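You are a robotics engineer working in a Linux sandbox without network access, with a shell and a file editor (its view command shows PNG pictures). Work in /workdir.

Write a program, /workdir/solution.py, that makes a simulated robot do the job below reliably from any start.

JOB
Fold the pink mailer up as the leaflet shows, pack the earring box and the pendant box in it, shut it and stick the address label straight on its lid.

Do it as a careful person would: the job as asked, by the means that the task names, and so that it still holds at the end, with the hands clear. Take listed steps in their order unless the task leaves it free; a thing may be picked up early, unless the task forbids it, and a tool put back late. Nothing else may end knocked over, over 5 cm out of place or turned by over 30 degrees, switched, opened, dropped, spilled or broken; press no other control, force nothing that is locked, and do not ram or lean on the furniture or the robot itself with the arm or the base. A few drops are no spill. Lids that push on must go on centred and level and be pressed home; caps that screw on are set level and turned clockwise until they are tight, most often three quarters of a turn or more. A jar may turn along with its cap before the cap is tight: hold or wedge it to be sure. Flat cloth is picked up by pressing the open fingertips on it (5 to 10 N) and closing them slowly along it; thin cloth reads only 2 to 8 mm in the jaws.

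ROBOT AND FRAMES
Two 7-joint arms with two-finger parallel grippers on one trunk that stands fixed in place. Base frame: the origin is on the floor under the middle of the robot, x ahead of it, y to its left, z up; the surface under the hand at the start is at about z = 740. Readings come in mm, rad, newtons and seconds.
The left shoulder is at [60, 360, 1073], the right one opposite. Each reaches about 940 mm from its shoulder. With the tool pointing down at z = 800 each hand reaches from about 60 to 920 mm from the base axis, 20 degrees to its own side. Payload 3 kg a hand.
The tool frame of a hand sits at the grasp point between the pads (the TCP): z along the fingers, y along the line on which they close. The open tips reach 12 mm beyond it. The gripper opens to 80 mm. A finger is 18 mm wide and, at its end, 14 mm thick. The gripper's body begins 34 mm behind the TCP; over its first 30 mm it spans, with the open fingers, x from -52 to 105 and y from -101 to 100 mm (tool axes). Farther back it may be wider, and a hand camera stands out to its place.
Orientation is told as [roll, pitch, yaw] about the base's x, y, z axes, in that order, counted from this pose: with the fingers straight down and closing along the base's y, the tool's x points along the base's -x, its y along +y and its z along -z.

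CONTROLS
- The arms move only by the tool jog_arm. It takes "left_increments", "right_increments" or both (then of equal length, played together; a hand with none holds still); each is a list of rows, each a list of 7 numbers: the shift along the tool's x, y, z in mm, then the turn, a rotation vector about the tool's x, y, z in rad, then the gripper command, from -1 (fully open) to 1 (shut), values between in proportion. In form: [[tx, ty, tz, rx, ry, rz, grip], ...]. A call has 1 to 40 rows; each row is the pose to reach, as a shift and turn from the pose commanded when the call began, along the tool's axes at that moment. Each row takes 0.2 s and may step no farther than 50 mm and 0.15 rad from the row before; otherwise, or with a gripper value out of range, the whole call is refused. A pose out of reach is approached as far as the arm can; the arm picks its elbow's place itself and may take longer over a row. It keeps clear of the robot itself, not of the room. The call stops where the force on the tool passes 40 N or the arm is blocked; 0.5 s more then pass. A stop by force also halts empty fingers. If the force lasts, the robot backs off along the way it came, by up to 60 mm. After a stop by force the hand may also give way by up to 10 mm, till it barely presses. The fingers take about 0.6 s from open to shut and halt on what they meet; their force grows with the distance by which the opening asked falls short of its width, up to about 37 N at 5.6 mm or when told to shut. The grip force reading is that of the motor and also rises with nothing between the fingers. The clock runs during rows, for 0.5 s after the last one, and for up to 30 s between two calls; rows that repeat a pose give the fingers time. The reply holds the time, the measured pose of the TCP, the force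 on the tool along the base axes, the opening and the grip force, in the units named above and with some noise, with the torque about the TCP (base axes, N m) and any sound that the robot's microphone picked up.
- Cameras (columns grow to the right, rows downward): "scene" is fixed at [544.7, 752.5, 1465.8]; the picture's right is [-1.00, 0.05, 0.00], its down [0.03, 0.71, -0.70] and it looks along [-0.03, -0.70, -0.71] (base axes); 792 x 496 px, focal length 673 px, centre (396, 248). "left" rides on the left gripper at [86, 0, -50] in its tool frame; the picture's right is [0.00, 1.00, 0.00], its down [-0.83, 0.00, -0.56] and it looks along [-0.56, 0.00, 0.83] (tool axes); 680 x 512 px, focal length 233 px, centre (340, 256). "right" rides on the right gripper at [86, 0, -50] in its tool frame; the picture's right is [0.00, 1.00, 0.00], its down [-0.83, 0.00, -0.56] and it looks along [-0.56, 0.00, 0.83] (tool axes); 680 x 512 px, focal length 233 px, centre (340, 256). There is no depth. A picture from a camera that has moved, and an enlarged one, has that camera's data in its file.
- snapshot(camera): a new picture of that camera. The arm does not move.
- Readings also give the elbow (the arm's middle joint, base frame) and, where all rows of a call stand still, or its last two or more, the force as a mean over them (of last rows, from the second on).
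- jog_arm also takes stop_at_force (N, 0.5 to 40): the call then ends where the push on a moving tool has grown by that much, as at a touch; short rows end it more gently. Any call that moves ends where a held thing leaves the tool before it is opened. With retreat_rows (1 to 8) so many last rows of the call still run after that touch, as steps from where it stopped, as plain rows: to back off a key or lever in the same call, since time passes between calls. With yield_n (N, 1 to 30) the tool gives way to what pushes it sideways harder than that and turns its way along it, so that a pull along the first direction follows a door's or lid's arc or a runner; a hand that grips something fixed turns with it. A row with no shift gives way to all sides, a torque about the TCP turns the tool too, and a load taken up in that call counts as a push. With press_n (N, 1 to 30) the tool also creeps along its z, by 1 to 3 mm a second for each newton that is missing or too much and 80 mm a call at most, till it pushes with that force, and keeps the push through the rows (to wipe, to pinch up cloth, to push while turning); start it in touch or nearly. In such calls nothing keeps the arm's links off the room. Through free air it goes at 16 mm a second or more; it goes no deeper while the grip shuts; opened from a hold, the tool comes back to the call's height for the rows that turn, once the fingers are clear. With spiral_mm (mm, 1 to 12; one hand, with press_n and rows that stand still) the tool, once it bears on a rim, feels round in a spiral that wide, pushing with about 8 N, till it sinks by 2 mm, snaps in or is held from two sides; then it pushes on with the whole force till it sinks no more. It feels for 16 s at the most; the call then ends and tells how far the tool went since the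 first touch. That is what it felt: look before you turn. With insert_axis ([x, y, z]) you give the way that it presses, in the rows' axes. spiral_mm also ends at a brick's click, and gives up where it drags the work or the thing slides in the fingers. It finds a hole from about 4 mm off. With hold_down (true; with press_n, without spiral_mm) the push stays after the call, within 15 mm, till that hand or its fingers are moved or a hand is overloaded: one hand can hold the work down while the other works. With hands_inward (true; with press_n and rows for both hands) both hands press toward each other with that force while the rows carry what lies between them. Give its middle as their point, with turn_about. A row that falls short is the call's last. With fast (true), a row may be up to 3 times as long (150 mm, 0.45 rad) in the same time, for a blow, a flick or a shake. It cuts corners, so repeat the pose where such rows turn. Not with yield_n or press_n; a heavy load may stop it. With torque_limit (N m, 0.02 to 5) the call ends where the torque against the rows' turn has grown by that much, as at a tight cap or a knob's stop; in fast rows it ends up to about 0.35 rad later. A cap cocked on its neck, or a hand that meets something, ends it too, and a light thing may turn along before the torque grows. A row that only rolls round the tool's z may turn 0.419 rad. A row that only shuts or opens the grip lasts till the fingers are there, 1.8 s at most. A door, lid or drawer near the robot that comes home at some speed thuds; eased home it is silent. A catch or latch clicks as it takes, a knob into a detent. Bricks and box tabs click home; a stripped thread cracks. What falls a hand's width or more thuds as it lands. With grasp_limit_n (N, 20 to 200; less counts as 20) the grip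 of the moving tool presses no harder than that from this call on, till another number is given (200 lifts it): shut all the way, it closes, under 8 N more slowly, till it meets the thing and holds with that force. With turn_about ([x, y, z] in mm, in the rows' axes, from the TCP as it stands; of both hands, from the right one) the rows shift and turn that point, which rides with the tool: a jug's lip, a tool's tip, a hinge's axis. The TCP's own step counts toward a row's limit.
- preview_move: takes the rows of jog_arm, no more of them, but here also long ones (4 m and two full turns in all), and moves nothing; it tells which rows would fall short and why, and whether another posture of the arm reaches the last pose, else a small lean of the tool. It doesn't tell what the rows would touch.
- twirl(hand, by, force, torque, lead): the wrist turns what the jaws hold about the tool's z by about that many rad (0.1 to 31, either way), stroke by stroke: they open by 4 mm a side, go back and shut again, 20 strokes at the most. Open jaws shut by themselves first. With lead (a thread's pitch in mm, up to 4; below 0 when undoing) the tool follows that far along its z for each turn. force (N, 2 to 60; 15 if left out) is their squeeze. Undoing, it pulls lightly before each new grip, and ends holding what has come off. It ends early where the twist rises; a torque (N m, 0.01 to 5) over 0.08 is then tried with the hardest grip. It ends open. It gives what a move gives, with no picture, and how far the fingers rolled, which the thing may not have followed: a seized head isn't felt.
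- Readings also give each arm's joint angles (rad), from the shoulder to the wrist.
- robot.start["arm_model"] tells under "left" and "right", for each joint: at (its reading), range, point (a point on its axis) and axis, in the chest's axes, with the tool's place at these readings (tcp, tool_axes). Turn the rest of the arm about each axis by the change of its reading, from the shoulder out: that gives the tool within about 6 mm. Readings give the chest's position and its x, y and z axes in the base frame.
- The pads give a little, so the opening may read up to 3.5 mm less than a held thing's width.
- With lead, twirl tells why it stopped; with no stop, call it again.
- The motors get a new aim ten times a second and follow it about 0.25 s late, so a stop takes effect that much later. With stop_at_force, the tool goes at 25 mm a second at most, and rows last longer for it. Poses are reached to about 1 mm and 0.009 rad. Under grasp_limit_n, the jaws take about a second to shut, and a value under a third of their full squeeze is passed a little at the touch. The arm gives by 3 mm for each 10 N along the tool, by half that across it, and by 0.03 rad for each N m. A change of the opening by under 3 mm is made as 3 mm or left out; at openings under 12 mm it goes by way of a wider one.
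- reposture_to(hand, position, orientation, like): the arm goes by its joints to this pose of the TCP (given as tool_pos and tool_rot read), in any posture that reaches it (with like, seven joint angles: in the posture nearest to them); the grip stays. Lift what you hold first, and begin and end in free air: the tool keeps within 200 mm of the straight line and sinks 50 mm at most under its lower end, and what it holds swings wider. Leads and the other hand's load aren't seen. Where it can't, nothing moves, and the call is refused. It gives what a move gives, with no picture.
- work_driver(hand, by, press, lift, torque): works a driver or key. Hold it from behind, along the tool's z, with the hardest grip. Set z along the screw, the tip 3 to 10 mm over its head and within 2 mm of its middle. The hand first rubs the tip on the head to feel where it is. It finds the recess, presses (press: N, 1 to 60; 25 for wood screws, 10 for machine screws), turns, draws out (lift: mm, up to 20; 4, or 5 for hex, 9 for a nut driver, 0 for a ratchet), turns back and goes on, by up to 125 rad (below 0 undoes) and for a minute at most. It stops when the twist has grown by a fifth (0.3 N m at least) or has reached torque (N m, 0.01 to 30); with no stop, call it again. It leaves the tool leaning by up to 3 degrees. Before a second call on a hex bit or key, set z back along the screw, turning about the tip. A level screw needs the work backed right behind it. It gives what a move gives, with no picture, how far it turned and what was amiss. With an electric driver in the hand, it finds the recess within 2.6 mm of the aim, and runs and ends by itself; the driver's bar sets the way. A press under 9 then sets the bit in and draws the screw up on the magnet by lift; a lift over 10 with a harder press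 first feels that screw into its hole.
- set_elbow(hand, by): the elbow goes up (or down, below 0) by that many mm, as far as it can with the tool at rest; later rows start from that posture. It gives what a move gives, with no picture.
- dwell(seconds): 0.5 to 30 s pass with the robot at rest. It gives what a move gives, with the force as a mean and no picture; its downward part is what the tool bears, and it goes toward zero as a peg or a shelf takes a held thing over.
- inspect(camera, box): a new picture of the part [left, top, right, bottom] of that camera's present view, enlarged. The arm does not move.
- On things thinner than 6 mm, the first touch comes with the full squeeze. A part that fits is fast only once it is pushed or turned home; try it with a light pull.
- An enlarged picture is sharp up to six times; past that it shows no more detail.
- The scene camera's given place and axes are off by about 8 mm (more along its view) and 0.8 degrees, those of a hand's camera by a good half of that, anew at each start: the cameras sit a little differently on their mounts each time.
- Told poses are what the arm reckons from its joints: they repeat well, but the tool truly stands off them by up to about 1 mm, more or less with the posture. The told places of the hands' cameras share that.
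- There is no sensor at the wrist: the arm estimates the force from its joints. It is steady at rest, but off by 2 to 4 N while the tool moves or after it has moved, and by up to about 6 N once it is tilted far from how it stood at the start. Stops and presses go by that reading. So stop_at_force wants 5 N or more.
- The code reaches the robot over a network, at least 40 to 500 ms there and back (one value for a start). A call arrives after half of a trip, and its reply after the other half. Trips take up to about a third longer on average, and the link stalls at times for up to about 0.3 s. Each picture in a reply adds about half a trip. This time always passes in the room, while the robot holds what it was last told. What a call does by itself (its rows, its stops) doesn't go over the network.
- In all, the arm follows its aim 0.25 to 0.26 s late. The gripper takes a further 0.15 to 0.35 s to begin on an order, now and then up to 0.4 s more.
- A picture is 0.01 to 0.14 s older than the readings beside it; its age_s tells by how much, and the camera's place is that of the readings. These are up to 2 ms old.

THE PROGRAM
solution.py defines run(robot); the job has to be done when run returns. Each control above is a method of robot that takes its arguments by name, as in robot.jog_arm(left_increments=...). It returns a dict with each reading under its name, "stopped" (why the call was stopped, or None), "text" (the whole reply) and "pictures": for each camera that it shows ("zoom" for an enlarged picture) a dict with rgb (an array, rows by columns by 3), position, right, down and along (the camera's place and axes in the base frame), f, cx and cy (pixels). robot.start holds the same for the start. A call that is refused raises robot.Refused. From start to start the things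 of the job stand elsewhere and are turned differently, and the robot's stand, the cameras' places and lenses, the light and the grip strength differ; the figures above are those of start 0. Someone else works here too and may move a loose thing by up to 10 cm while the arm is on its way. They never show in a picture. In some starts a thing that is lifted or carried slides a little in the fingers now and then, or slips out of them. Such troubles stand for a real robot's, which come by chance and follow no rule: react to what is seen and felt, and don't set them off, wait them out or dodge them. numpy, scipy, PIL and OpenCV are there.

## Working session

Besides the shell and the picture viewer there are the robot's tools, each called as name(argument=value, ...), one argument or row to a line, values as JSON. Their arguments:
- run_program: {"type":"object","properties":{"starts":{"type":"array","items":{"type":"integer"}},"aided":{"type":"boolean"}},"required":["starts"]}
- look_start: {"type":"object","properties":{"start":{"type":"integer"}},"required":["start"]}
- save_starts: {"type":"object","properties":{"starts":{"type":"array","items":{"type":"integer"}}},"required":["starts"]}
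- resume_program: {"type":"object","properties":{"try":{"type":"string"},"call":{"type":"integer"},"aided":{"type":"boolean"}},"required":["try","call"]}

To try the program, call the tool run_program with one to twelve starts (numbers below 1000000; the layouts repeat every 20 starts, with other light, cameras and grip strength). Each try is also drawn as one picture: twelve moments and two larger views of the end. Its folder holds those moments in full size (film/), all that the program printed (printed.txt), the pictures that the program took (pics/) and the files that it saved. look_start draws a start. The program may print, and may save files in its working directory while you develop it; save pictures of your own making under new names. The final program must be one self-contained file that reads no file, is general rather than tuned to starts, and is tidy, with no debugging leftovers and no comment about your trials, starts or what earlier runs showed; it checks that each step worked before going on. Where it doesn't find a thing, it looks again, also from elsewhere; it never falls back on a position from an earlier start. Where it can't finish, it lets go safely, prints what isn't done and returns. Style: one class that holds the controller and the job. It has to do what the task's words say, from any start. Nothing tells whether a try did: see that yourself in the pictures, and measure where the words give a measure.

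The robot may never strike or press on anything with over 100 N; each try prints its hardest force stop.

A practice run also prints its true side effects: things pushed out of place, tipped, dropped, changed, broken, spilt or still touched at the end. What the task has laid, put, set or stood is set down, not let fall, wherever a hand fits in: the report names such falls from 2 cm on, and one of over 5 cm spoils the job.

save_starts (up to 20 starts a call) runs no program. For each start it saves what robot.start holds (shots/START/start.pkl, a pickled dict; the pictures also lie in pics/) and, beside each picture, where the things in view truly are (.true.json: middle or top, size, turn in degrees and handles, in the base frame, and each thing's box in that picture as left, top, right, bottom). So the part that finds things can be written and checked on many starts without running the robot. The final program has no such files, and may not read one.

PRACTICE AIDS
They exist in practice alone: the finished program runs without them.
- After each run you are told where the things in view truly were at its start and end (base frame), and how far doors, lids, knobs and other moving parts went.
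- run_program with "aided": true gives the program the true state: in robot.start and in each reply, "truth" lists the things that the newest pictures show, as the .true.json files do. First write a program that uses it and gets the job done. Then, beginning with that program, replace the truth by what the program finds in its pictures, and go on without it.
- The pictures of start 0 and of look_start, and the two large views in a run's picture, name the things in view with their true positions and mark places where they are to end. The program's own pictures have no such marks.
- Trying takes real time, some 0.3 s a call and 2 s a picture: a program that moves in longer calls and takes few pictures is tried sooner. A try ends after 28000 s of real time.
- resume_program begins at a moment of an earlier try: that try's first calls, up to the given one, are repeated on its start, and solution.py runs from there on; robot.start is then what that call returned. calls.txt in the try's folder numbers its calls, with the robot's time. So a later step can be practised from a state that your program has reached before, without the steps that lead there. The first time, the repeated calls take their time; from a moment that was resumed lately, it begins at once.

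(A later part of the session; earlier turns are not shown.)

```bash
cd /workdir && cat src/a_head.py src/c_poses.py src/dev.py; cat mk2; cat /tmp/x.py
```

```text
"""Fold the pink mailer, pack the two jewellery boxes, shut it and stick the label on.

Work is planned in the frame of the thing at hand: u to its right, v to its back and z up from
the table, in mm and degrees.  A pose is (fingertip, tool axes) or (fingertip, tool axes, opening).
Things are found by fitting their outlines to the hand cameras' pictures.
"""
import re

import cv2
import numpy as np
from scipy.spatial.transform import Rotation

LEFT, RIGHT = "left", "right"
HAND = {-1: LEFT, 1: RIGHT}
X, Y, Z = np.eye(3)
TABLE = 740.0
TIP = 12.0                      # the fingertips' reach beyond the TCP
FACING = -90.0                  # yaw of a thing whose front faces the robot
FLAT_TOOL = np.diag([-1.0, 1.0, -1.0])
LOWEST_YAW = {LEFT: -262.0, RIGHT: -88.0}   # each wrist reaches one full turn from here


class Trouble(Exception):
    """A step did not go as planned."""


# ---------------------------------------------------------------- geometry

def vec(*values):
    return np.array(values, float)


def sin(degrees):
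    return np.sin(np.radians(degrees))


def cos(degrees):
    return np.cos(np.radians(degrees))


def heading(degrees):
    return vec(cos(degrees), sin(degrees))


def turn(axis, degrees):
    return Rotation.from_rotvec(vec(*axis) * np.radians(degrees)).as_matrix()


def span(first, last, step):
    """Even steps from first to last, both included."""
    return np.linspace(first, last, int(np.ceil(abs(last - first) / step)) + 1)


def tool(fingers, camera):
    """Tool axes from the way the fingers point and the side that the camera is on."""
    z = vec(*fingers) / np.linalg.norm(fingers)
    x = vec(*camera) - z * (z @ camera)
    x /= np.linalg.norm(x)
    return np.c_[x, np.cross(z, x), z]


DOWN = tool(-Z, -Y)             # fingers down, closing along u, camera to the front


def split(hand, axes):
    """Tool axes as a tilt and a yaw within the wrist's range, for blending orientations."""
    normal = np.cross(-Z, axes[:, 2])
    size = np.linalg.norm(normal)
    tilt = normal * np.arctan2(size, -axes[2, 2]) / max(size, 1e-9)
    level = Rotation.from_rotvec(-tilt).as_matrix() @ axes @ FLAT_TOOL
    lowest = np.radians(LOWEST_YAW[hand])
    return np.r_[tilt, (np.arctan2(level[1, 0], level[0, 0]) - lowest) % (2 * np.pi) + lowest]


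def join(parts):
    return (Rotation.from_rotvec(parts[:3]) * Rotation.from_rotvec(Z * parts[3])).as_matrix() @ FLAT_TOOL


# ---------------------------------------------------------------- shapes
# A shape is a tree of flat panels, name -> (parent, point on the hinge, hinge axis, outline).
# Its state holds x, y, z and yaw of the first panel's middle and an angle for each hinge.

def rectangle(u0, u1, v0, v1):
    return [(u0, v0), (u1, v0), (u1, v1), (u0, v1)]


def shape(name, colour, thickness, panels):
    """Adds each panel's sides, which of them are bare cut edges, and points along them."""
    sides, rims = {}, {}
    for key, (*_, outline) in panels.items():
        hinges = [(point, axis) for other, (parent, point, axis, _) in panels.items() if parent and key in (other, parent)]
        corners = np.c_[outline, np.zeros(len(outline))]
        sides[key], rim = [], []
        for a, b in zip(corners, np.roll(corners, -1, 0)):
            cut = bool(hinges) and all(np.abs(np.cross([a - point, b - point], axis)).max() > 1 for point, axis in hinges)
            length = np.linalg.norm(b - a)
            count = max(1, int(length / 4))
            sides[key].append(cut)
            rim += [np.r_[a + (b - a) * (k + 0.5) / count, (b - a) / length, cut] for k in range(count)]
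        rims[key] = np.array(rim)
    return dict(name=name, colour=colour, half=thickness / 2, panels=panels, cuts=sides, rims=rims)


def slab(name, colour, width, length, thickness):
    outline = rectangle(-width / 2, width / 2, -length / 2, length / 2)
    return dict(shape(name, colour, thickness, {"base": (None, None, None, outline)}), width=width)


def part(side, name):
    return f"{HAND[side]} {name}"


def mailer_panels():
    ear = [(80, 58), (130, 58), (130, 97.3), (105, 111.5), (80, 113.3)]
    wing = [(73, 117), (79, 118), (93, 125), (105.5, 135.5), (124.5, 161), (124.5, 195.5), (73, 213.5)]
    tuck = [(68, 221), (68, 253), (66, 261), (61, 268.5), (54, 273.3), (46, 275)]
    panels = {
        "base": (None, None, None, rectangle(-83, 83, -54.4, 54.4)),
        "front wall": ("base", -54.4 * Y, -X, rectangle(-80, 80, -115.5, -54.4)),
        "back wall": ("base", 54.4 * Y, X, rectangle(-80, 80, 54.4, 116)),
        "lid": ("back wall", 116 * Y, X, rectangle(-73, 73, 116, 220.5)),
        "tuck flap": ("lid", 221 * Y, X, tuck + [(-u, v) for u, v in tuck[::-1]]),
    }
    for side in HAND:
        for name, parent, hinge, outline in (
                ("front ear", "front wall", 80, [(u, -v) for u, v in ear]),
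                ("back ear", "back wall", 80, ear),
                ("lid wing", "lid", 73, wing),
                ("outer wall", "base", 83, rectangle(83, 144, -55.7, 55.7)),
                ("wall top", part(side, "outer wall"), 144, rectangle(144, 150.7, -51.5, 51.5)),
                ("inner wall", part(side, "wall top"), 150.7,
                 [(150.7, -51.5), (210.8, -48.5), (210.8, 48.5), (150.7, 51.5)])):
            panels[part(side, name)] = (parent, side * hinge * X, -side * Y, [(side * u, v) for u, v in outline])
    return panels


MAILER = shape("mailer", "pink", 3, mailer_panels())
EARRING_BOX = slab("earring box", "teal", 48, 62, 18)
PENDANT_BOX = slab("pendant box", "purple", 44, 85, 18)
LABEL = slab("label", "white", 60, 80, 0)
BOARD_HEIGHT, FEEDER_HEIGHT, LID_HEIGHT = 11.0, 75.0, 64.5


def placed(thing, state):
    """Axes and origin of every panel, in the base frame."""
    frames = {}
    for key, (parent, point, axis, _) in thing["panels"].items():
        if parent is None:
            frames[key] = turn(Z, state["yaw"]), vec(state["x"], state["y"], state["z"])
        else:
            axes, origin = frames[parent]
            fold = turn(axis, state.get(key, 0))
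            frames[key] = axes @ fold, origin + axes @ (point - fold @ point)
    return frames


def solids(thing, state):
    """The corners of every panel, in the base frame."""
    return [np.array([(u, v, z) for u, v in thing["panels"][key][3] for z in (-thing["half"], thing["half"])])
            @ axes.T + origin for key, (axes, origin) in placed(thing, state).items()]


def hand_solids(tip, axes, gap):
    """Points on the parts of a hand, a little enlarged: fingers, body, wrist and last the camera's bracket."""
    g = gap / 2
    boxes = [(-11, 11, g - 2, g + 17, -2, 22), (-12, 12, g - 2, g + 29, 20, 46),
             (-11, 11, -g - 17, 2 - g, -2, 22), (-12, 12, -g - 29, 2 - g, 20, 46),
             (-23, 23, -103, 103, 44, 125), (-52, 52, -52, 52, 120, 320), (-54, 116, -20, 20, 54, 112)]
    grids = [np.mgrid[x0:x1:5j, y0:y1:5j, -d0:-d1:5j] for x0, x1, y0, y1, d0, d1 in boxes]
    return [grid.reshape(3, -1).T @ axes.T + tip for grid in grids]


# ---------------------------------------------------------------- hand poses on the mailer

CORNER = vec(83, 1.5)           # an outer wall's hinge, as (distance from the middle, height)


def sink(axes):
    """How far a tilted fingertip reaches below its middle."""
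    return 8.5 * abs(axes[2, 0])


def finger_face(hinge, outward, camera, lean, gap=0):
    """Poses that put a shut finger's back, or an open hand's outer pad, so far out from a hinge and up."""
    tilt = turn(np.cross(outward, Z), lean)
    middle = hinge + tilt @ outward * (-gap / 2 if gap else 13)
    return lambda out, up: (middle + outward * out + Z * up, tilt @ tool(-Z, camera), gap)


def flap_arc(reach, bite, angle):
    """Where a finger's face carries a flap at this angle, the edge lying bite above the fingertip."""
    point = reach * heading(angle) - (0, bite) if angle < 90 else (reach - bite) * heading(angle)
    return point + 1.5 * heading(angle - 90) + (0, 1.5)


def ear_axes(side, end, wall, ear):
    """The foot of an ear's hinge, the way up the hinge and the way along the ear; end is -1 at the front."""
    up, inward = vec(0, end * cos(wall), sin(wall)), vec(0, -end * sin(wall), cos(wall))
    return vec(side * 80, end * 54.4, 1.5), up, side * X * cos(ear) + inward * sin(ear)


def front_ear_pinch(side, wall, ear, out=0):
    foot, up, along = ear_axes(side, -1, wall, ear)
    return foot + up * (39 + out) + along * 40, tool(-up, along)


def back_ear_pinch(wall, ear, out=0):
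    foot, up, along = ear_axes(1, 1, wall, ear)
    away = up * cos(38) + along * sin(38)
    return foot + up * 39 + along * 35 + away * out, tool(-away, along)


def back_ear_push(ear, out=0):
    """The open hand's inner finger against the right ear of the standing back wall."""
    foot, up, along = ear_axes(1, 1, 90, ear)
    axes, normal = turn(X, 20) @ DOWN, vec(sin(ear), cos(ear), 0)
    clear = 1.5 + out + 9 * abs(axes[:, 0] @ normal) + 7 * abs(axes[:, 1] @ normal)
    return foot + up * 38 + along * 40 + normal * clear + 47 * X, axes, 80


def roll_pose(side, wall, curl, gap, v, pitch, out=0):
    """The inner pad carries the inner wall's edge, with the outer wall and the curl at these angles."""
    joint = CORNER + 61 * heading(wall) + 6.7 * heading(wall + curl / 2)
    angle, axes = wall + curl, turn(X, pitch) @ DOWN
    if angle < 90:
        pad = joint + 59.5 * heading(angle) + (14, -12)
    elif angle < 180:
        pad = joint + 47.5 * heading(angle) + (14, 0)
    else:
        pad = joint + 33.5 * heading(angle)
    s, z = pad + 1.5 * heading(angle - 90) + (gap / 2 + out, sink(axes) * (angle > 90))
    return vec(side * s, v, z), axes, gap


def roll_path(side, keys, v, pitch):
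    """Roll poses through keys of (outer wall, curl, opening)."""
    poses = []
    for first, last in zip(keys, keys[1:]):
        wall, curl, gap = np.abs(vec(*last) - first)
        count = int(np.ceil(max(2 * wall + curl, gap) / 7))
        poses += [roll_pose(side, *key, v, pitch) for key in np.linspace(first, last, count + 1)[1:]]
    return poses


def wall_push(side, wall, height, gap, lean, out=0):
    """The outer pad on an outer wall, so far up from its hinge, with the hand leaning outward."""
    pad = CORNER + height * heading(wall)
    if wall < 90 - lean:
        pad += 8 * heading(wall) - 8 * heading(90 - lean)
    s, z = pad + 1.5 * heading(wall - 90) - heading(-lean) * gap / 2 + (out, 0)
    return vec(side * s, -10, z), turn(Y, side * lean) @ turn(X, 6) @ DOWN, gap


def flap_push(hinge, flat, angle, reach, axes):
    """Shut fingertips on the outside of a flap of the upright lid, which folds toward the front."""
    along, normal = flat * cos(angle) - Y * sin(angle), flat * sin(angle) + Y * cos(angle)
    clear = 1.5 + 9 * abs(axes[:, 0] @ normal) + 14 * abs(axes[:, 1] @ normal)
    return hinge + along * reach + normal * clear, axes, 0


def wing_push(side, angle):
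    tilt, swing = np.interp(angle, [0, 90, 160], [55, 47, 26]), np.interp(angle, [0, 160], [-15, 25])
    away = vec(side * cos(swing) * cos(tilt), -sin(swing) * cos(tilt), sin(tilt))
    return flap_push(vec(side * 73, 55, 122), side * X, angle, 36, tool(-away, -Z))


def tuck_push(angle):
    reach = np.interp(angle, [90, 130], [36, 44])
    return flap_push(vec(35, 55, 168), Z, angle, reach, turn(Y, 8) @ tool(-Z, X))


def lid_corner_pinch(out=0):
    away = vec(-sin(55), 0, cos(55))
    return vec(-60, 55, 146) + away * out, tool(-away, -X)


def upright(angle):
    """The way that tips from straight up toward the front by an angle."""
    return vec(0, -sin(angle), cos(angle))


def tuck_pinch(angle, out=0):
    return vec(20, 55, 168) + upright(angle) * (36 + out), tool(-upright(angle), X)


def lid_straddle(lid, tuck, lean, on_lid=False):
    """The open hand over the lid's front crease: the front finger on the tuck flap, or the rear one on the lid."""
    gap, reach = 44, 36
    crease, across = vec(0, 54.6, 63) + 105 * upright(lid), upright(lean + 90)
    if on_lid:
        tip = crease - reach * upright(lid) + 1.5 * upright(lid - 90) + across * gap / 2
    else:
        beyond = 14 * (lid + tuck - lean < 90)
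        tip = (crease + 1.5 * upright(lid + tuck - 90) + (reach + beyond) * upright(lid + tuck)
               - across * (gap / 2 + beyond))
    return tip, tool(-upright(lean), X), gap


LABEL_RISE = vec(0, -cos(40), sin(40))      # the way the label's held end points out of the pinch
LABEL_AWAY = LABEL_RISE * cos(50) - X * sin(50)
LABEL_AXES = tool(-LABEL_AWAY, X * cos(50) + LABEL_RISE * sin(50))
FEEDER_TOP = shape("feeder", "white", 0, {"base": (None, None, None, rectangle(-60, 60, -14, 100))})




# ================= dev wrapper (not part of the final program)
import pickle, sys, traceback, inspect as _insp
np.set_printoptions(suppress=True,precision=1,linewidth=250)
_LOG=open('log.txt','w')
def _p(*a): _LOG.write(' '.join(map(str,a))+'\n'); _LOG.flush()
_print=print
def print(*a): _p('PRINT',*a); _print(*a)
_ab=lambda k:''.join(w[0] for w in k.split())
_RG=[[-2.86,2.86],[-1.73,1.73],[-2.86,2.86],[0.1,3.04],[-2.86,2.86],[-0.576,3.12],[-3.65,2.08]]
class _Robot:
    def __init__(s,r): s.r=r; s.n=0; s.start=r.start; s.Refused=r.Refused; s.th={}; s.pic=None; s.fresh={}
    def __getattr__(s,k):
        def f(**kw):
            o=getattr(s.r,k)(**kw); s.n+=1
            t=o.get('truth') or []
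            if isinstance(t,dict): t=t['things']
            if k in('snapshot','inspect'): s.fresh={x['name']:x for x in t}; s.pic=list(o['pictures'].values())[0]
            s.th.update({x['name']:x for x in t})
            return o
        return f
class Dev(Job):
    KEEP=('aim','gap','mounts','backgrounds','mailer','doubt','clicks','origin','axes')
    def steps(s):
        S=Job.steps(s); return S[FIRST:LAST]
    def attempt(s,name,step,arguments):
        i=[x[0] for x in Job.steps(s)].index(name)
        s.states[i]=(s.robot.n,pickle.dumps({k:v for k,v in s.__dict__.items() if k not in('robot','reading','states','track','seen','stage')}).hex()); pickle.dump(s.states,open('states.pkl','wb'))
        s.stage=i; _p(f'=== {i} {name} #{s.robot.n} t={s.reading["time_s"]:.0f}')
        ok=Job.attempt(s,name,step,arguments); pickle.dump(s.track,open('track.pkl','wb'))
        if ok and i+1==LAST:
            s.states[i+1]=(s.robot.n,pickle.dumps({k:v for k,v in s.__dict__.items() if k not in('robot','reading','states','track','seen','stage')}).hex()); pickle.dump(s.states,open('states.pkl','wb'))
        if not ok:
            for c in('left','right','scene'): s.robot.snapshot(camera=c)
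        return ok
    def line(s): return ','.join(f'{f.function}:{f.lineno}' for f in _insp.stack(0)[2:] if f.function not in('go','shift','grip','rise','follow','measure','look','view','find'))  .split(',attempt')[0].split(',run:')[0]
    def follow(s,hand,poses,step=30,**kw):
        a=s.aim[hand]; fr=(s.origin,s.axes)
        try: return Job.follow(s,hand,poses,step,**kw)
        finally:
            o=s.reading; g=LEFT if hand==RIGHT else RIGHT; f=lambda k:(vec(*o[k+'_force'])@s.axes).round().astype(int)
            s.track.append((s.stage,hand,a,[(s.origin+s.axes@p[0],None if p[1] is None else s.axes@p[1],*p[2:]) for p in poses],s.gap[hand],s.aim[g],s.gap[g],o[hand+'_joint angles'],fr))
            m=[min(q-a,c-q) for q,(a,c) in zip(o[hand+'_joint angles'],_RG)]
            _p(f" m#{s.robot.n} {s.line()} {hand[0]}{s.tip(hand)} e{s.give(hand)} F{f(hand)} g{o[hand+'_finger_gap']:.1f} oF{f(g)} q{np.argmin(m)+1}:{min(m):.2f}",o['stopped'] or '',*[l for l in o['text'].split('\n') if 'heard' in l or 'short' in l])
    def view(s,hand):
        v=Job.view(s,hand); v['n']=s.robot.n
        s.seen[s.robot.n]=dict(view={k:x for k,x in v.items() if k not in('log','free')},hands={h:(s.measured(h),s.reading[h+'_finger_gap']) for h in s.aim},truth=s.robot.fresh,mailer=dict(s.mailer),where=s.line())
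        s.seen[s.robot.n]['jpg']=cv2.imencode('.png',s.robot.pic['rgb'])[1]
        pickle.dump(s.seen.pop(s.robot.n),open(f'view{s.robot.n:04d}.pkl','wb'))
        return v
    def measure(s,views,expected,*a,**k):
        st,d,sh=r=Job.measure(s,views,expected,*a,**k); T=s.robot.fresh; t=T.get('pink mailer')
        pickle.dump((expected,r),open(f'fit{s.robot.n:04d}.pkl','wb'))
        tr=lambda k:('%.0f'%T['pink mailer '+k]['now'] if 'pink mailer '+k in T else '?')
        _p(f" L#{s.robot.n} {s.line()} {views[-1]['camera'][0]} sh{sh:.2f} ({st['x']:.1f},{st['y']:.1f},{st['yaw']:.1f})±{max(d['x'],d['y']):.1f}",(f"err{vec(st['x'],st['y'],st['yaw'])-(*t['centre'][:2],t['yaw'])} tilt{t['tilt']}" if t else ''),
           *[f"{_ab(k)}{'*' if k in expected else ''}={st[k]:.0f}±{d.get(k,0):.0f}/{tr(k)}" for k in MAILER['panels'] if k in st and (k in expected or tr(k)!='?' and abs(st[k]-float(tr(k)))>3)])
        return r
    def find(s,hand,thing,guess,reach):
        st=Job.find(s,hand,thing,guess,reach); t=s.robot.fresh.get(thing['name'].replace('label','address label'))
        _p(f" F#{s.robot.n} {s.line()} {thing['name']}",st and vec(st['x'],st['y'],st['yaw']),'err',st and t and vec(st['x'],st['y'],st['yaw'])-(*t['centre'][:2],t['yaw']))
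        return st
def run(robot):
    r=_Robot(robot); j=Dev(r); j.states={}; j.track=[]; j.seen={}; j.stage=FIRST
    if RESUME: r.n=RESUME[0]; j.__dict__.update(pickle.loads(bytes.fromhex(RESUME[1])))
    try: exp(j) if 'exp' in globals() else j.run()
    except Exception: _p(traceback.format_exc())
    _p('mounts',j.mounts,'t=%.0f'%j.reading['time_s'])
def pv(s,hand,poses,gap=None):
    tip,axes=s.aim[hand]; rows=[]
    for t,a,*g in poses:
        t=s.origin+s.axes@t; a=axes if a is None else s.axes@a
        rows.append(np.r_[(t-TIP*a[:,2]-tip)@axes+TIP*Z,Rotation.from_matrix(axes.T@a).as_rotvec(),1-(g[0] if g else s.gap[hand])/40].tolist())
    return s.robot.preview_move(**{hand+'_increments':rows})['text']
def probe(s,hand,tag=''):
    s.robot.snapshot(camera=hand); _p('PROBE',tag,*[f"{_ab(k[12:])}={v['now']:.0f}" for k,v in sorted(s.robot.fresh.items()) if 'now' in v and abs(v['now'])>1])
#!/usr/bin/env python3
"""./mk2 final | ./mk2 [LAST] | ./mk2 RUN_START FIRST [LAST]"""
import sys,pickle,glob
src=''.join(open(f).read() for f in sorted(glob.glob('src/[a-d]_*.py'))); a=sys.argv[1:]
X=''
if a[:1]==['x']: a=a[1:]; X=open('/tmp/x.py').read()
if a!=['final']:
    r,first,last=None,0,99
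    if len(a)==1: last=int(a[0])
    elif a:
        run,st=a[0].split('_'); d=f'runs/{int(run):03d}_start{st}'; first=int(a[1]); r=pickle.load(open(d+'/states.pkl','rb'))[first]; print('resume',d[5:],'call',r[0])
        if len(a)>2: last=int(a[2])
    src+=f'\nRESUME={r!r}\nFIRST,LAST={first},{last}\n'+open('src/dev.py').read()+X
compile(src,'s','exec'); open('solution.py','w').write(src)
def exp(s):
    def bear(hand,give):
        for _ in range(5):
            miss=give-s.give(hand)[2]
            if abs(miss)<1: break
            s.shift(hand,-miss*Z,step=1.5)
    def sq(side,v):
        hand=HAND[side]; c=s.clicks
        s.go(hand, (side * 79.5, v, 28.5), DOWN, gap=14, step=2)
        bear(hand,7); probe(s,hand); bear(hand,4)
        s.grip(hand,0); probe(s,hand,'sq'); bear(hand,6); p=s.tip(hand)+(0,0,8)
        P=lambda a:(p-turn(Y,-side*a)@Z*8-Z*a*.1,turn(Y,-side*a)@DOWN)
        for a in (4,8,12,16,20):
            s.follow(hand,[P(a-2),P(a)]); probe(s,hand,f'rock{a}'); _p(s.reading[hand+'_moment'],s.robot.fresh.get('pink mailer',{}).get('tilt'))
            if s.clicks>c: break
        s.grip(hand,30); probe(s,hand,'open'); raise Trouble('x')
    s.squeeze_wall=sq; s.lock_left_wall()
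```

```bash
cd /workdir && cat src/b_vision.py && cat lv
```

```text
# ---------------------------------------------------------------- vision

# colour -> (weights of log red, green and blue; least step at an edge; level over the background)
COLOURS = {"pink": ((1, -1.5, 0.5), 0.14, 0.16), "purple": ((1, -1.5, 0.5), 0.25, 0.58),
           "teal": ((-1, 1.5, -0.5), 0.25, 0.3), "white": ((0.33, 0.33, 0.33), 0.3, -0.4),
           "pale": ((-1, 1.5, -0.5), 0.14, -0.16)}


def channel(view, colour):
    return view["log"] @ np.float32(COLOURS[colour][0])


def mount(view, error):
    """Correct a view's camera by a shift (mm) and a turn (degrees) in its own axes."""
    position, axes = view["told"]
    view["position"], view["axes"] = position + axes @ error[:3], axes @ turn(error[3:], 1)


def project(view, points):
    local = (points - view["position"]) @ view["axes"]
    return view["centre"] + view["f"] * local[..., :2] / np.maximum(local[..., 2:], 5)


def sample(picture, pixels):
    """Values between pixels; zero beyond the picture."""
    pixels = np.float32(np.clip(pixels, -9, 9999))
    return cv2.remap(picture, pixels[..., 0], pixels[..., 1], cv2.INTER_LINEAR)


def fill(size, polygons, values=None):
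    """Paint convex polygons in turn."""
    mask = np.zeros(size, np.uint8)
    for polygon, value in zip(polygons, values or [1] * len(polygons)):
        if len(polygon):
            cv2.fillConvexPoly(mask, cv2.convexHull(np.int32(np.round(polygon * 16))), value, cv2.LINE_8, 4)
    return np.float32(mask)


def draw(view, bodies, values=None):
    """The silhouette of convex bodies in a view."""
    ahead = [body[(body - view["position"]) @ view["axes"][:, 2] > 12] for body in bodies]
    return fill(view["log"].shape[:2], [project(view, body) for body in ahead], values)


def render(view, thing, state):
    """Where a view should show the thing's colour: its panels from far to near, less their cut edges."""
    bodies, values = [], []
    panels = zip(solids(thing, state), thing["cuts"].values())
    for solid, cuts in sorted(panels, key=lambda p: 2 * p[0][:, 2].mean() - np.linalg.norm(p[0].mean(0) - view["position"])):
        near = int((view["position"] - solid[0]) @ (solid[1] - solid[0]) > 0)
        bodies += [np.roll(solid, -2 * k, 0)[:4] for k in range(len(cuts))] + [solid[near::2]]
        values += [int(not cut) for cut in cuts] + [1]
    return draw(view, bodies, values)


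def evidence(view, colour):
    """+1 where a view shows the colour, -1 where it shows something else, 0 where it is blind."""
    level = view["background"] @ COLOURS[colour][0] + COLOURS[colour][2]
    return np.float32(np.clip((channel(view, colour) - level) * 10, -1, 1) * view["free"])


def contour(view, thing, state):
    """Points of the thing's rims at which its colour ends in a view: panels, places, outward normals."""
    mask, found = render(view, thing, state), []
    for key, (axes, origin) in placed(thing, state).items():
        rims = thing["rims"][key]
        points = rims[:, :3] @ axes.T + origin
        pixels = project(view, points)
        along = project(view, points + rims[:, 3:6] @ axes.T) - pixels
        normals = along[:, ::-1] * (1, -1) / (np.linalg.norm(along, axis=1, keepdims=True) + 1e-9)
        face = thing["half"] * axes[:, 2] * np.sign((view["position"] - origin) @ axes[:, 2])
        for outward in (normals, -normals):
            farther = ((project(view, points + face) - pixels) * outward).sum(1) > 0
            rim = points + face * np.where(farther | (rims[:, 6] > 0), 1, -1)[:, None]
            across = project(view, rim)[:, None] + outward[:, None] * vec(-3, -1.5, 1.5, 3)[:, None]
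            inside = sample(mask, across) > 0.5
            keep = inside[:, :2].all(1) & ~inside[:, 2:].any(1) & (sample(view["free"], across).min(1) > 0.9)
            found += [(key, p, n) for p, n in zip(rim[keep], outward[keep])]
    return found


def edge_offsets(picture, pixels, normals, reach, least_step):
    """How far along each normal the picture falls off, to a fraction of a pixel, and whether it does."""
    steps = np.arange(-reach - 3, reach + 3.1, 0.5)
    line = pixels[:, None] + normals[:, None] * steps[:, None]
    beside = (normals[:, ::-1] * (1, -1))[:, None]
    profile = np.mean([sample(picture, line + beside * k) for k in (-1, 0, 1)], 0)
    fall = cv2.filter2D(profile, -1, np.r_[np.ones(6), 0, -np.ones(6)][None])[:, 6:-6]
    steps = steps[6:-6]
    best = (fall * np.exp(-(steps / reach) ** 2 / 2)).argmax(1)
    window = np.take_along_axis(profile, best[:, None] + np.arange(13), 1)
    high, low = window[:, :3].mean(1), window[:, -3:].mean(1)
    share = np.clip((window[:, 1:-1] - low[:, None]) / np.maximum(high - low, 0.01)[:, None], -0.2, 1.2)
    return steps[best] + share.sum(1) / 2 - 2.75, (high - low > least_step) & (best > 0) & (best < len(steps) - 1)


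def motion(thing, state, key, panels, points):
    """How points on the given panels move for one mm or degree of a state variable."""
    if key in ("x", "y", "z"):
        return np.eye(3)["xyz".index(key)]
    axes, origin = placed(thing, state)["base" if key == "yaw" else key]
    if key == "yaw":
        return np.radians(np.cross(Z, points - origin))
    carried = {key}
    for name, (parent, *_) in thing["panels"].items():
        if parent in carried:
            carried.add(name)
    _, point, axis, _ = thing["panels"][key]
    moves = np.array([panel in carried for panel in panels])
    return np.radians(np.cross(axes @ axis, points - origin - axes @ point)) * moves[:, None]


def fit(views, thing, guess, slack, mounts=None, reaches=(16, 10, 6, 4, 3, 3)):
    """Fit a thing's silhouette to the views, varying the state variables in slack by about that much.

    With mounts, the cameras' mounting errors are fitted too.  Returns the state, the uncertainty of
    each variable and the share of the silhouette that the worst view bears out.
    """
    keys, cameras = list(slack), list(mounts or ())
    spread = np.r_[[slack[key] for key in keys], [5, 5, 5, 0.6, 0.6, 0.6] * len(cameras)]
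    pictures = [channel(view, thing["colour"]) for view in views]
    state, change = dict(guess), np.zeros(len(spread))
    for reach in reaches:
        slopes, misses, owners = [], [], []
        for number, (view, picture) in enumerate(zip(views, pictures)):
            rim = contour(view, thing, state)
            if len(rim) < 12:
                return guess, slack, 0.0
            panels, points, normals = (np.array(column) for column in zip(*rim))
            offsets, seen = edge_offsets(picture, project(view, points), normals, reach, COLOURS[thing["colour"]][1])
            local = (points - view["position"]) @ view["axes"]
            pull = np.c_[normals, -(normals * local[:, :2]).sum(1) / local[:, 2]] * view["f"] / local[:, 2:]
            columns = [(motion(thing, state, key, panels, points) * (pull @ view["axes"].T)).sum(1) for key in keys]
            columns += [np.c_[-pull, np.radians(np.cross(pull, local))] * (view["camera"] == camera)
                        for camera in cameras]
            slopes.append(np.column_stack(columns))
            misses.append(np.where(seen, offsets, 1e3))
            owners += [number] * len(rim)
        slopes, misses, step = np.vstack(slopes), np.concatenate(misses), np.zeros(len(spread))
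        for power in (1, 1, 2, 2):
            weights = (1 + ((misses - slopes @ step) / max(0.6, reach / 6)) ** 2) ** -power * (misses < 1e3)
            normal = slopes.T @ (slopes * weights[:, None]) + np.diag(spread ** -2.0)
            step = np.linalg.solve(normal, slopes.T @ (weights * misses) - change / spread ** 2)
        change += step
        state.update({key: guess.get(key, 0) + delta for key, delta in zip(keys, change)})
        for camera, error in zip(cameras, change[len(keys):].reshape(-1, 6)):
            mounts[camera] = error.copy()
            for view in views:
                if view["camera"] == camera:
                    mount(view, error)
    borne_out = np.bincount(owners, np.abs(misses - slopes @ step) < 1.5) / np.bincount(owners)
    return state, dict(zip(keys, np.sqrt(np.diag(np.linalg.inv(normal))))), borne_out.min()


def scan(views, thing, state, key, angles):
    """The hinge angle at which the silhouette agrees best with the views; ties go to the expected one."""
    pictures = [evidence(view, thing["colour"]) for view in views]

    def score(angle):
        agreement = sum((render(view, thing, {**state, key: angle}) * picture).sum() for view, picture in zip(views, pictures))
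        return agreement - 2 * abs(angle - state[key])
    return max([state[key], *angles], key=score)


def search(view, thing, guess, reach, turns, surround=None):
    """The best place for a thing within reach of a guess, from a top view of what the camera sees."""
    cell, size = 3.0, 110 if thing is MAILER else 45
    eye, level = view["position"], guess["z"] + thing["half"]
    count = size + int(reach / cell)
    grid = np.stack(np.meshgrid(*[np.arange(-count, count + 1) * cell] * 2, [level]), -1)[:, :, 0]
    ground = sample(evidence(view, thing["colour"]), project(view, grid + (guess["x"], guess["y"], 0)))

    def shadow(body, state):
        cast = [eye + (points - eye) * (level - eye[2]) / np.minimum(points[:, 2:] - eye[2], -20)
                for points in solids(body, state)]
        return fill((2 * size + 1,) * 2, [(points[:, :2] - (state["x"], state["y"])) / cell + size for points in cast])

    best = -np.inf, guess
    for yaw in guess["yaw"] + turns:
        state = dict(guess, yaw=yaw)
        inside = shadow(thing, state)
        around = (shadow(surround, state) if surround else cv2.dilate(inside, np.ones((9, 9)))) * (1 - inside)
        scores = cv2.matchTemplate(ground, inside / inside.sum() - around / around.sum(), cv2.TM_CCORR)
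        _, score, _, (column, row) = cv2.minMaxLoc(scores)
        if score > best[0]:
            best = score, dict(state, x=guess["x"] + (column + size - count) * cell,
                               y=guess["y"] + (row + size - count) * cell)
    return best


def table_edge(views):
    """The x at which the darker floor gives way to the table."""
    grid = np.stack(np.meshgrid(range(250, 450), range(-450, 450, 4), [TABLE]), -1)[:, :, 0]
    rise = 0
    for view in views:
        pixels = project(view, grid)
        light, seen = sample(view["log"], pixels).mean(2), sample(view["free"], pixels) > 0.9
        rise += (np.clip(light[:, 4:] - light[:, :-4], -0.3, 0.3) * seen[:, 4:] * seen[:, :-4]).sum(0)
    return 252.0 + rise.argmax()


#!/bin/bash
# ./lv RUN_START [pattern] [width] : stage, look and trouble lines (or lines matching the pattern)
r=${1%_*}; s=${1#*_}; f=$(printf "/workdir/runs/%03d_start%s/log.txt" $((10#$r)) $s)
if [ -z "$2" ]; then grep -vE '^ m#|^PRINT Not done' $f; grep -E '^ m#.*(heard|short|stop|force)' $f | sed 's/hand out of reach, approached as far as the arm can//'; else grep -E "$2" $f; fi | sed -e 's/  */ /g' -e 's/\[ /[/g' | cut -c1-${3:-220}
```

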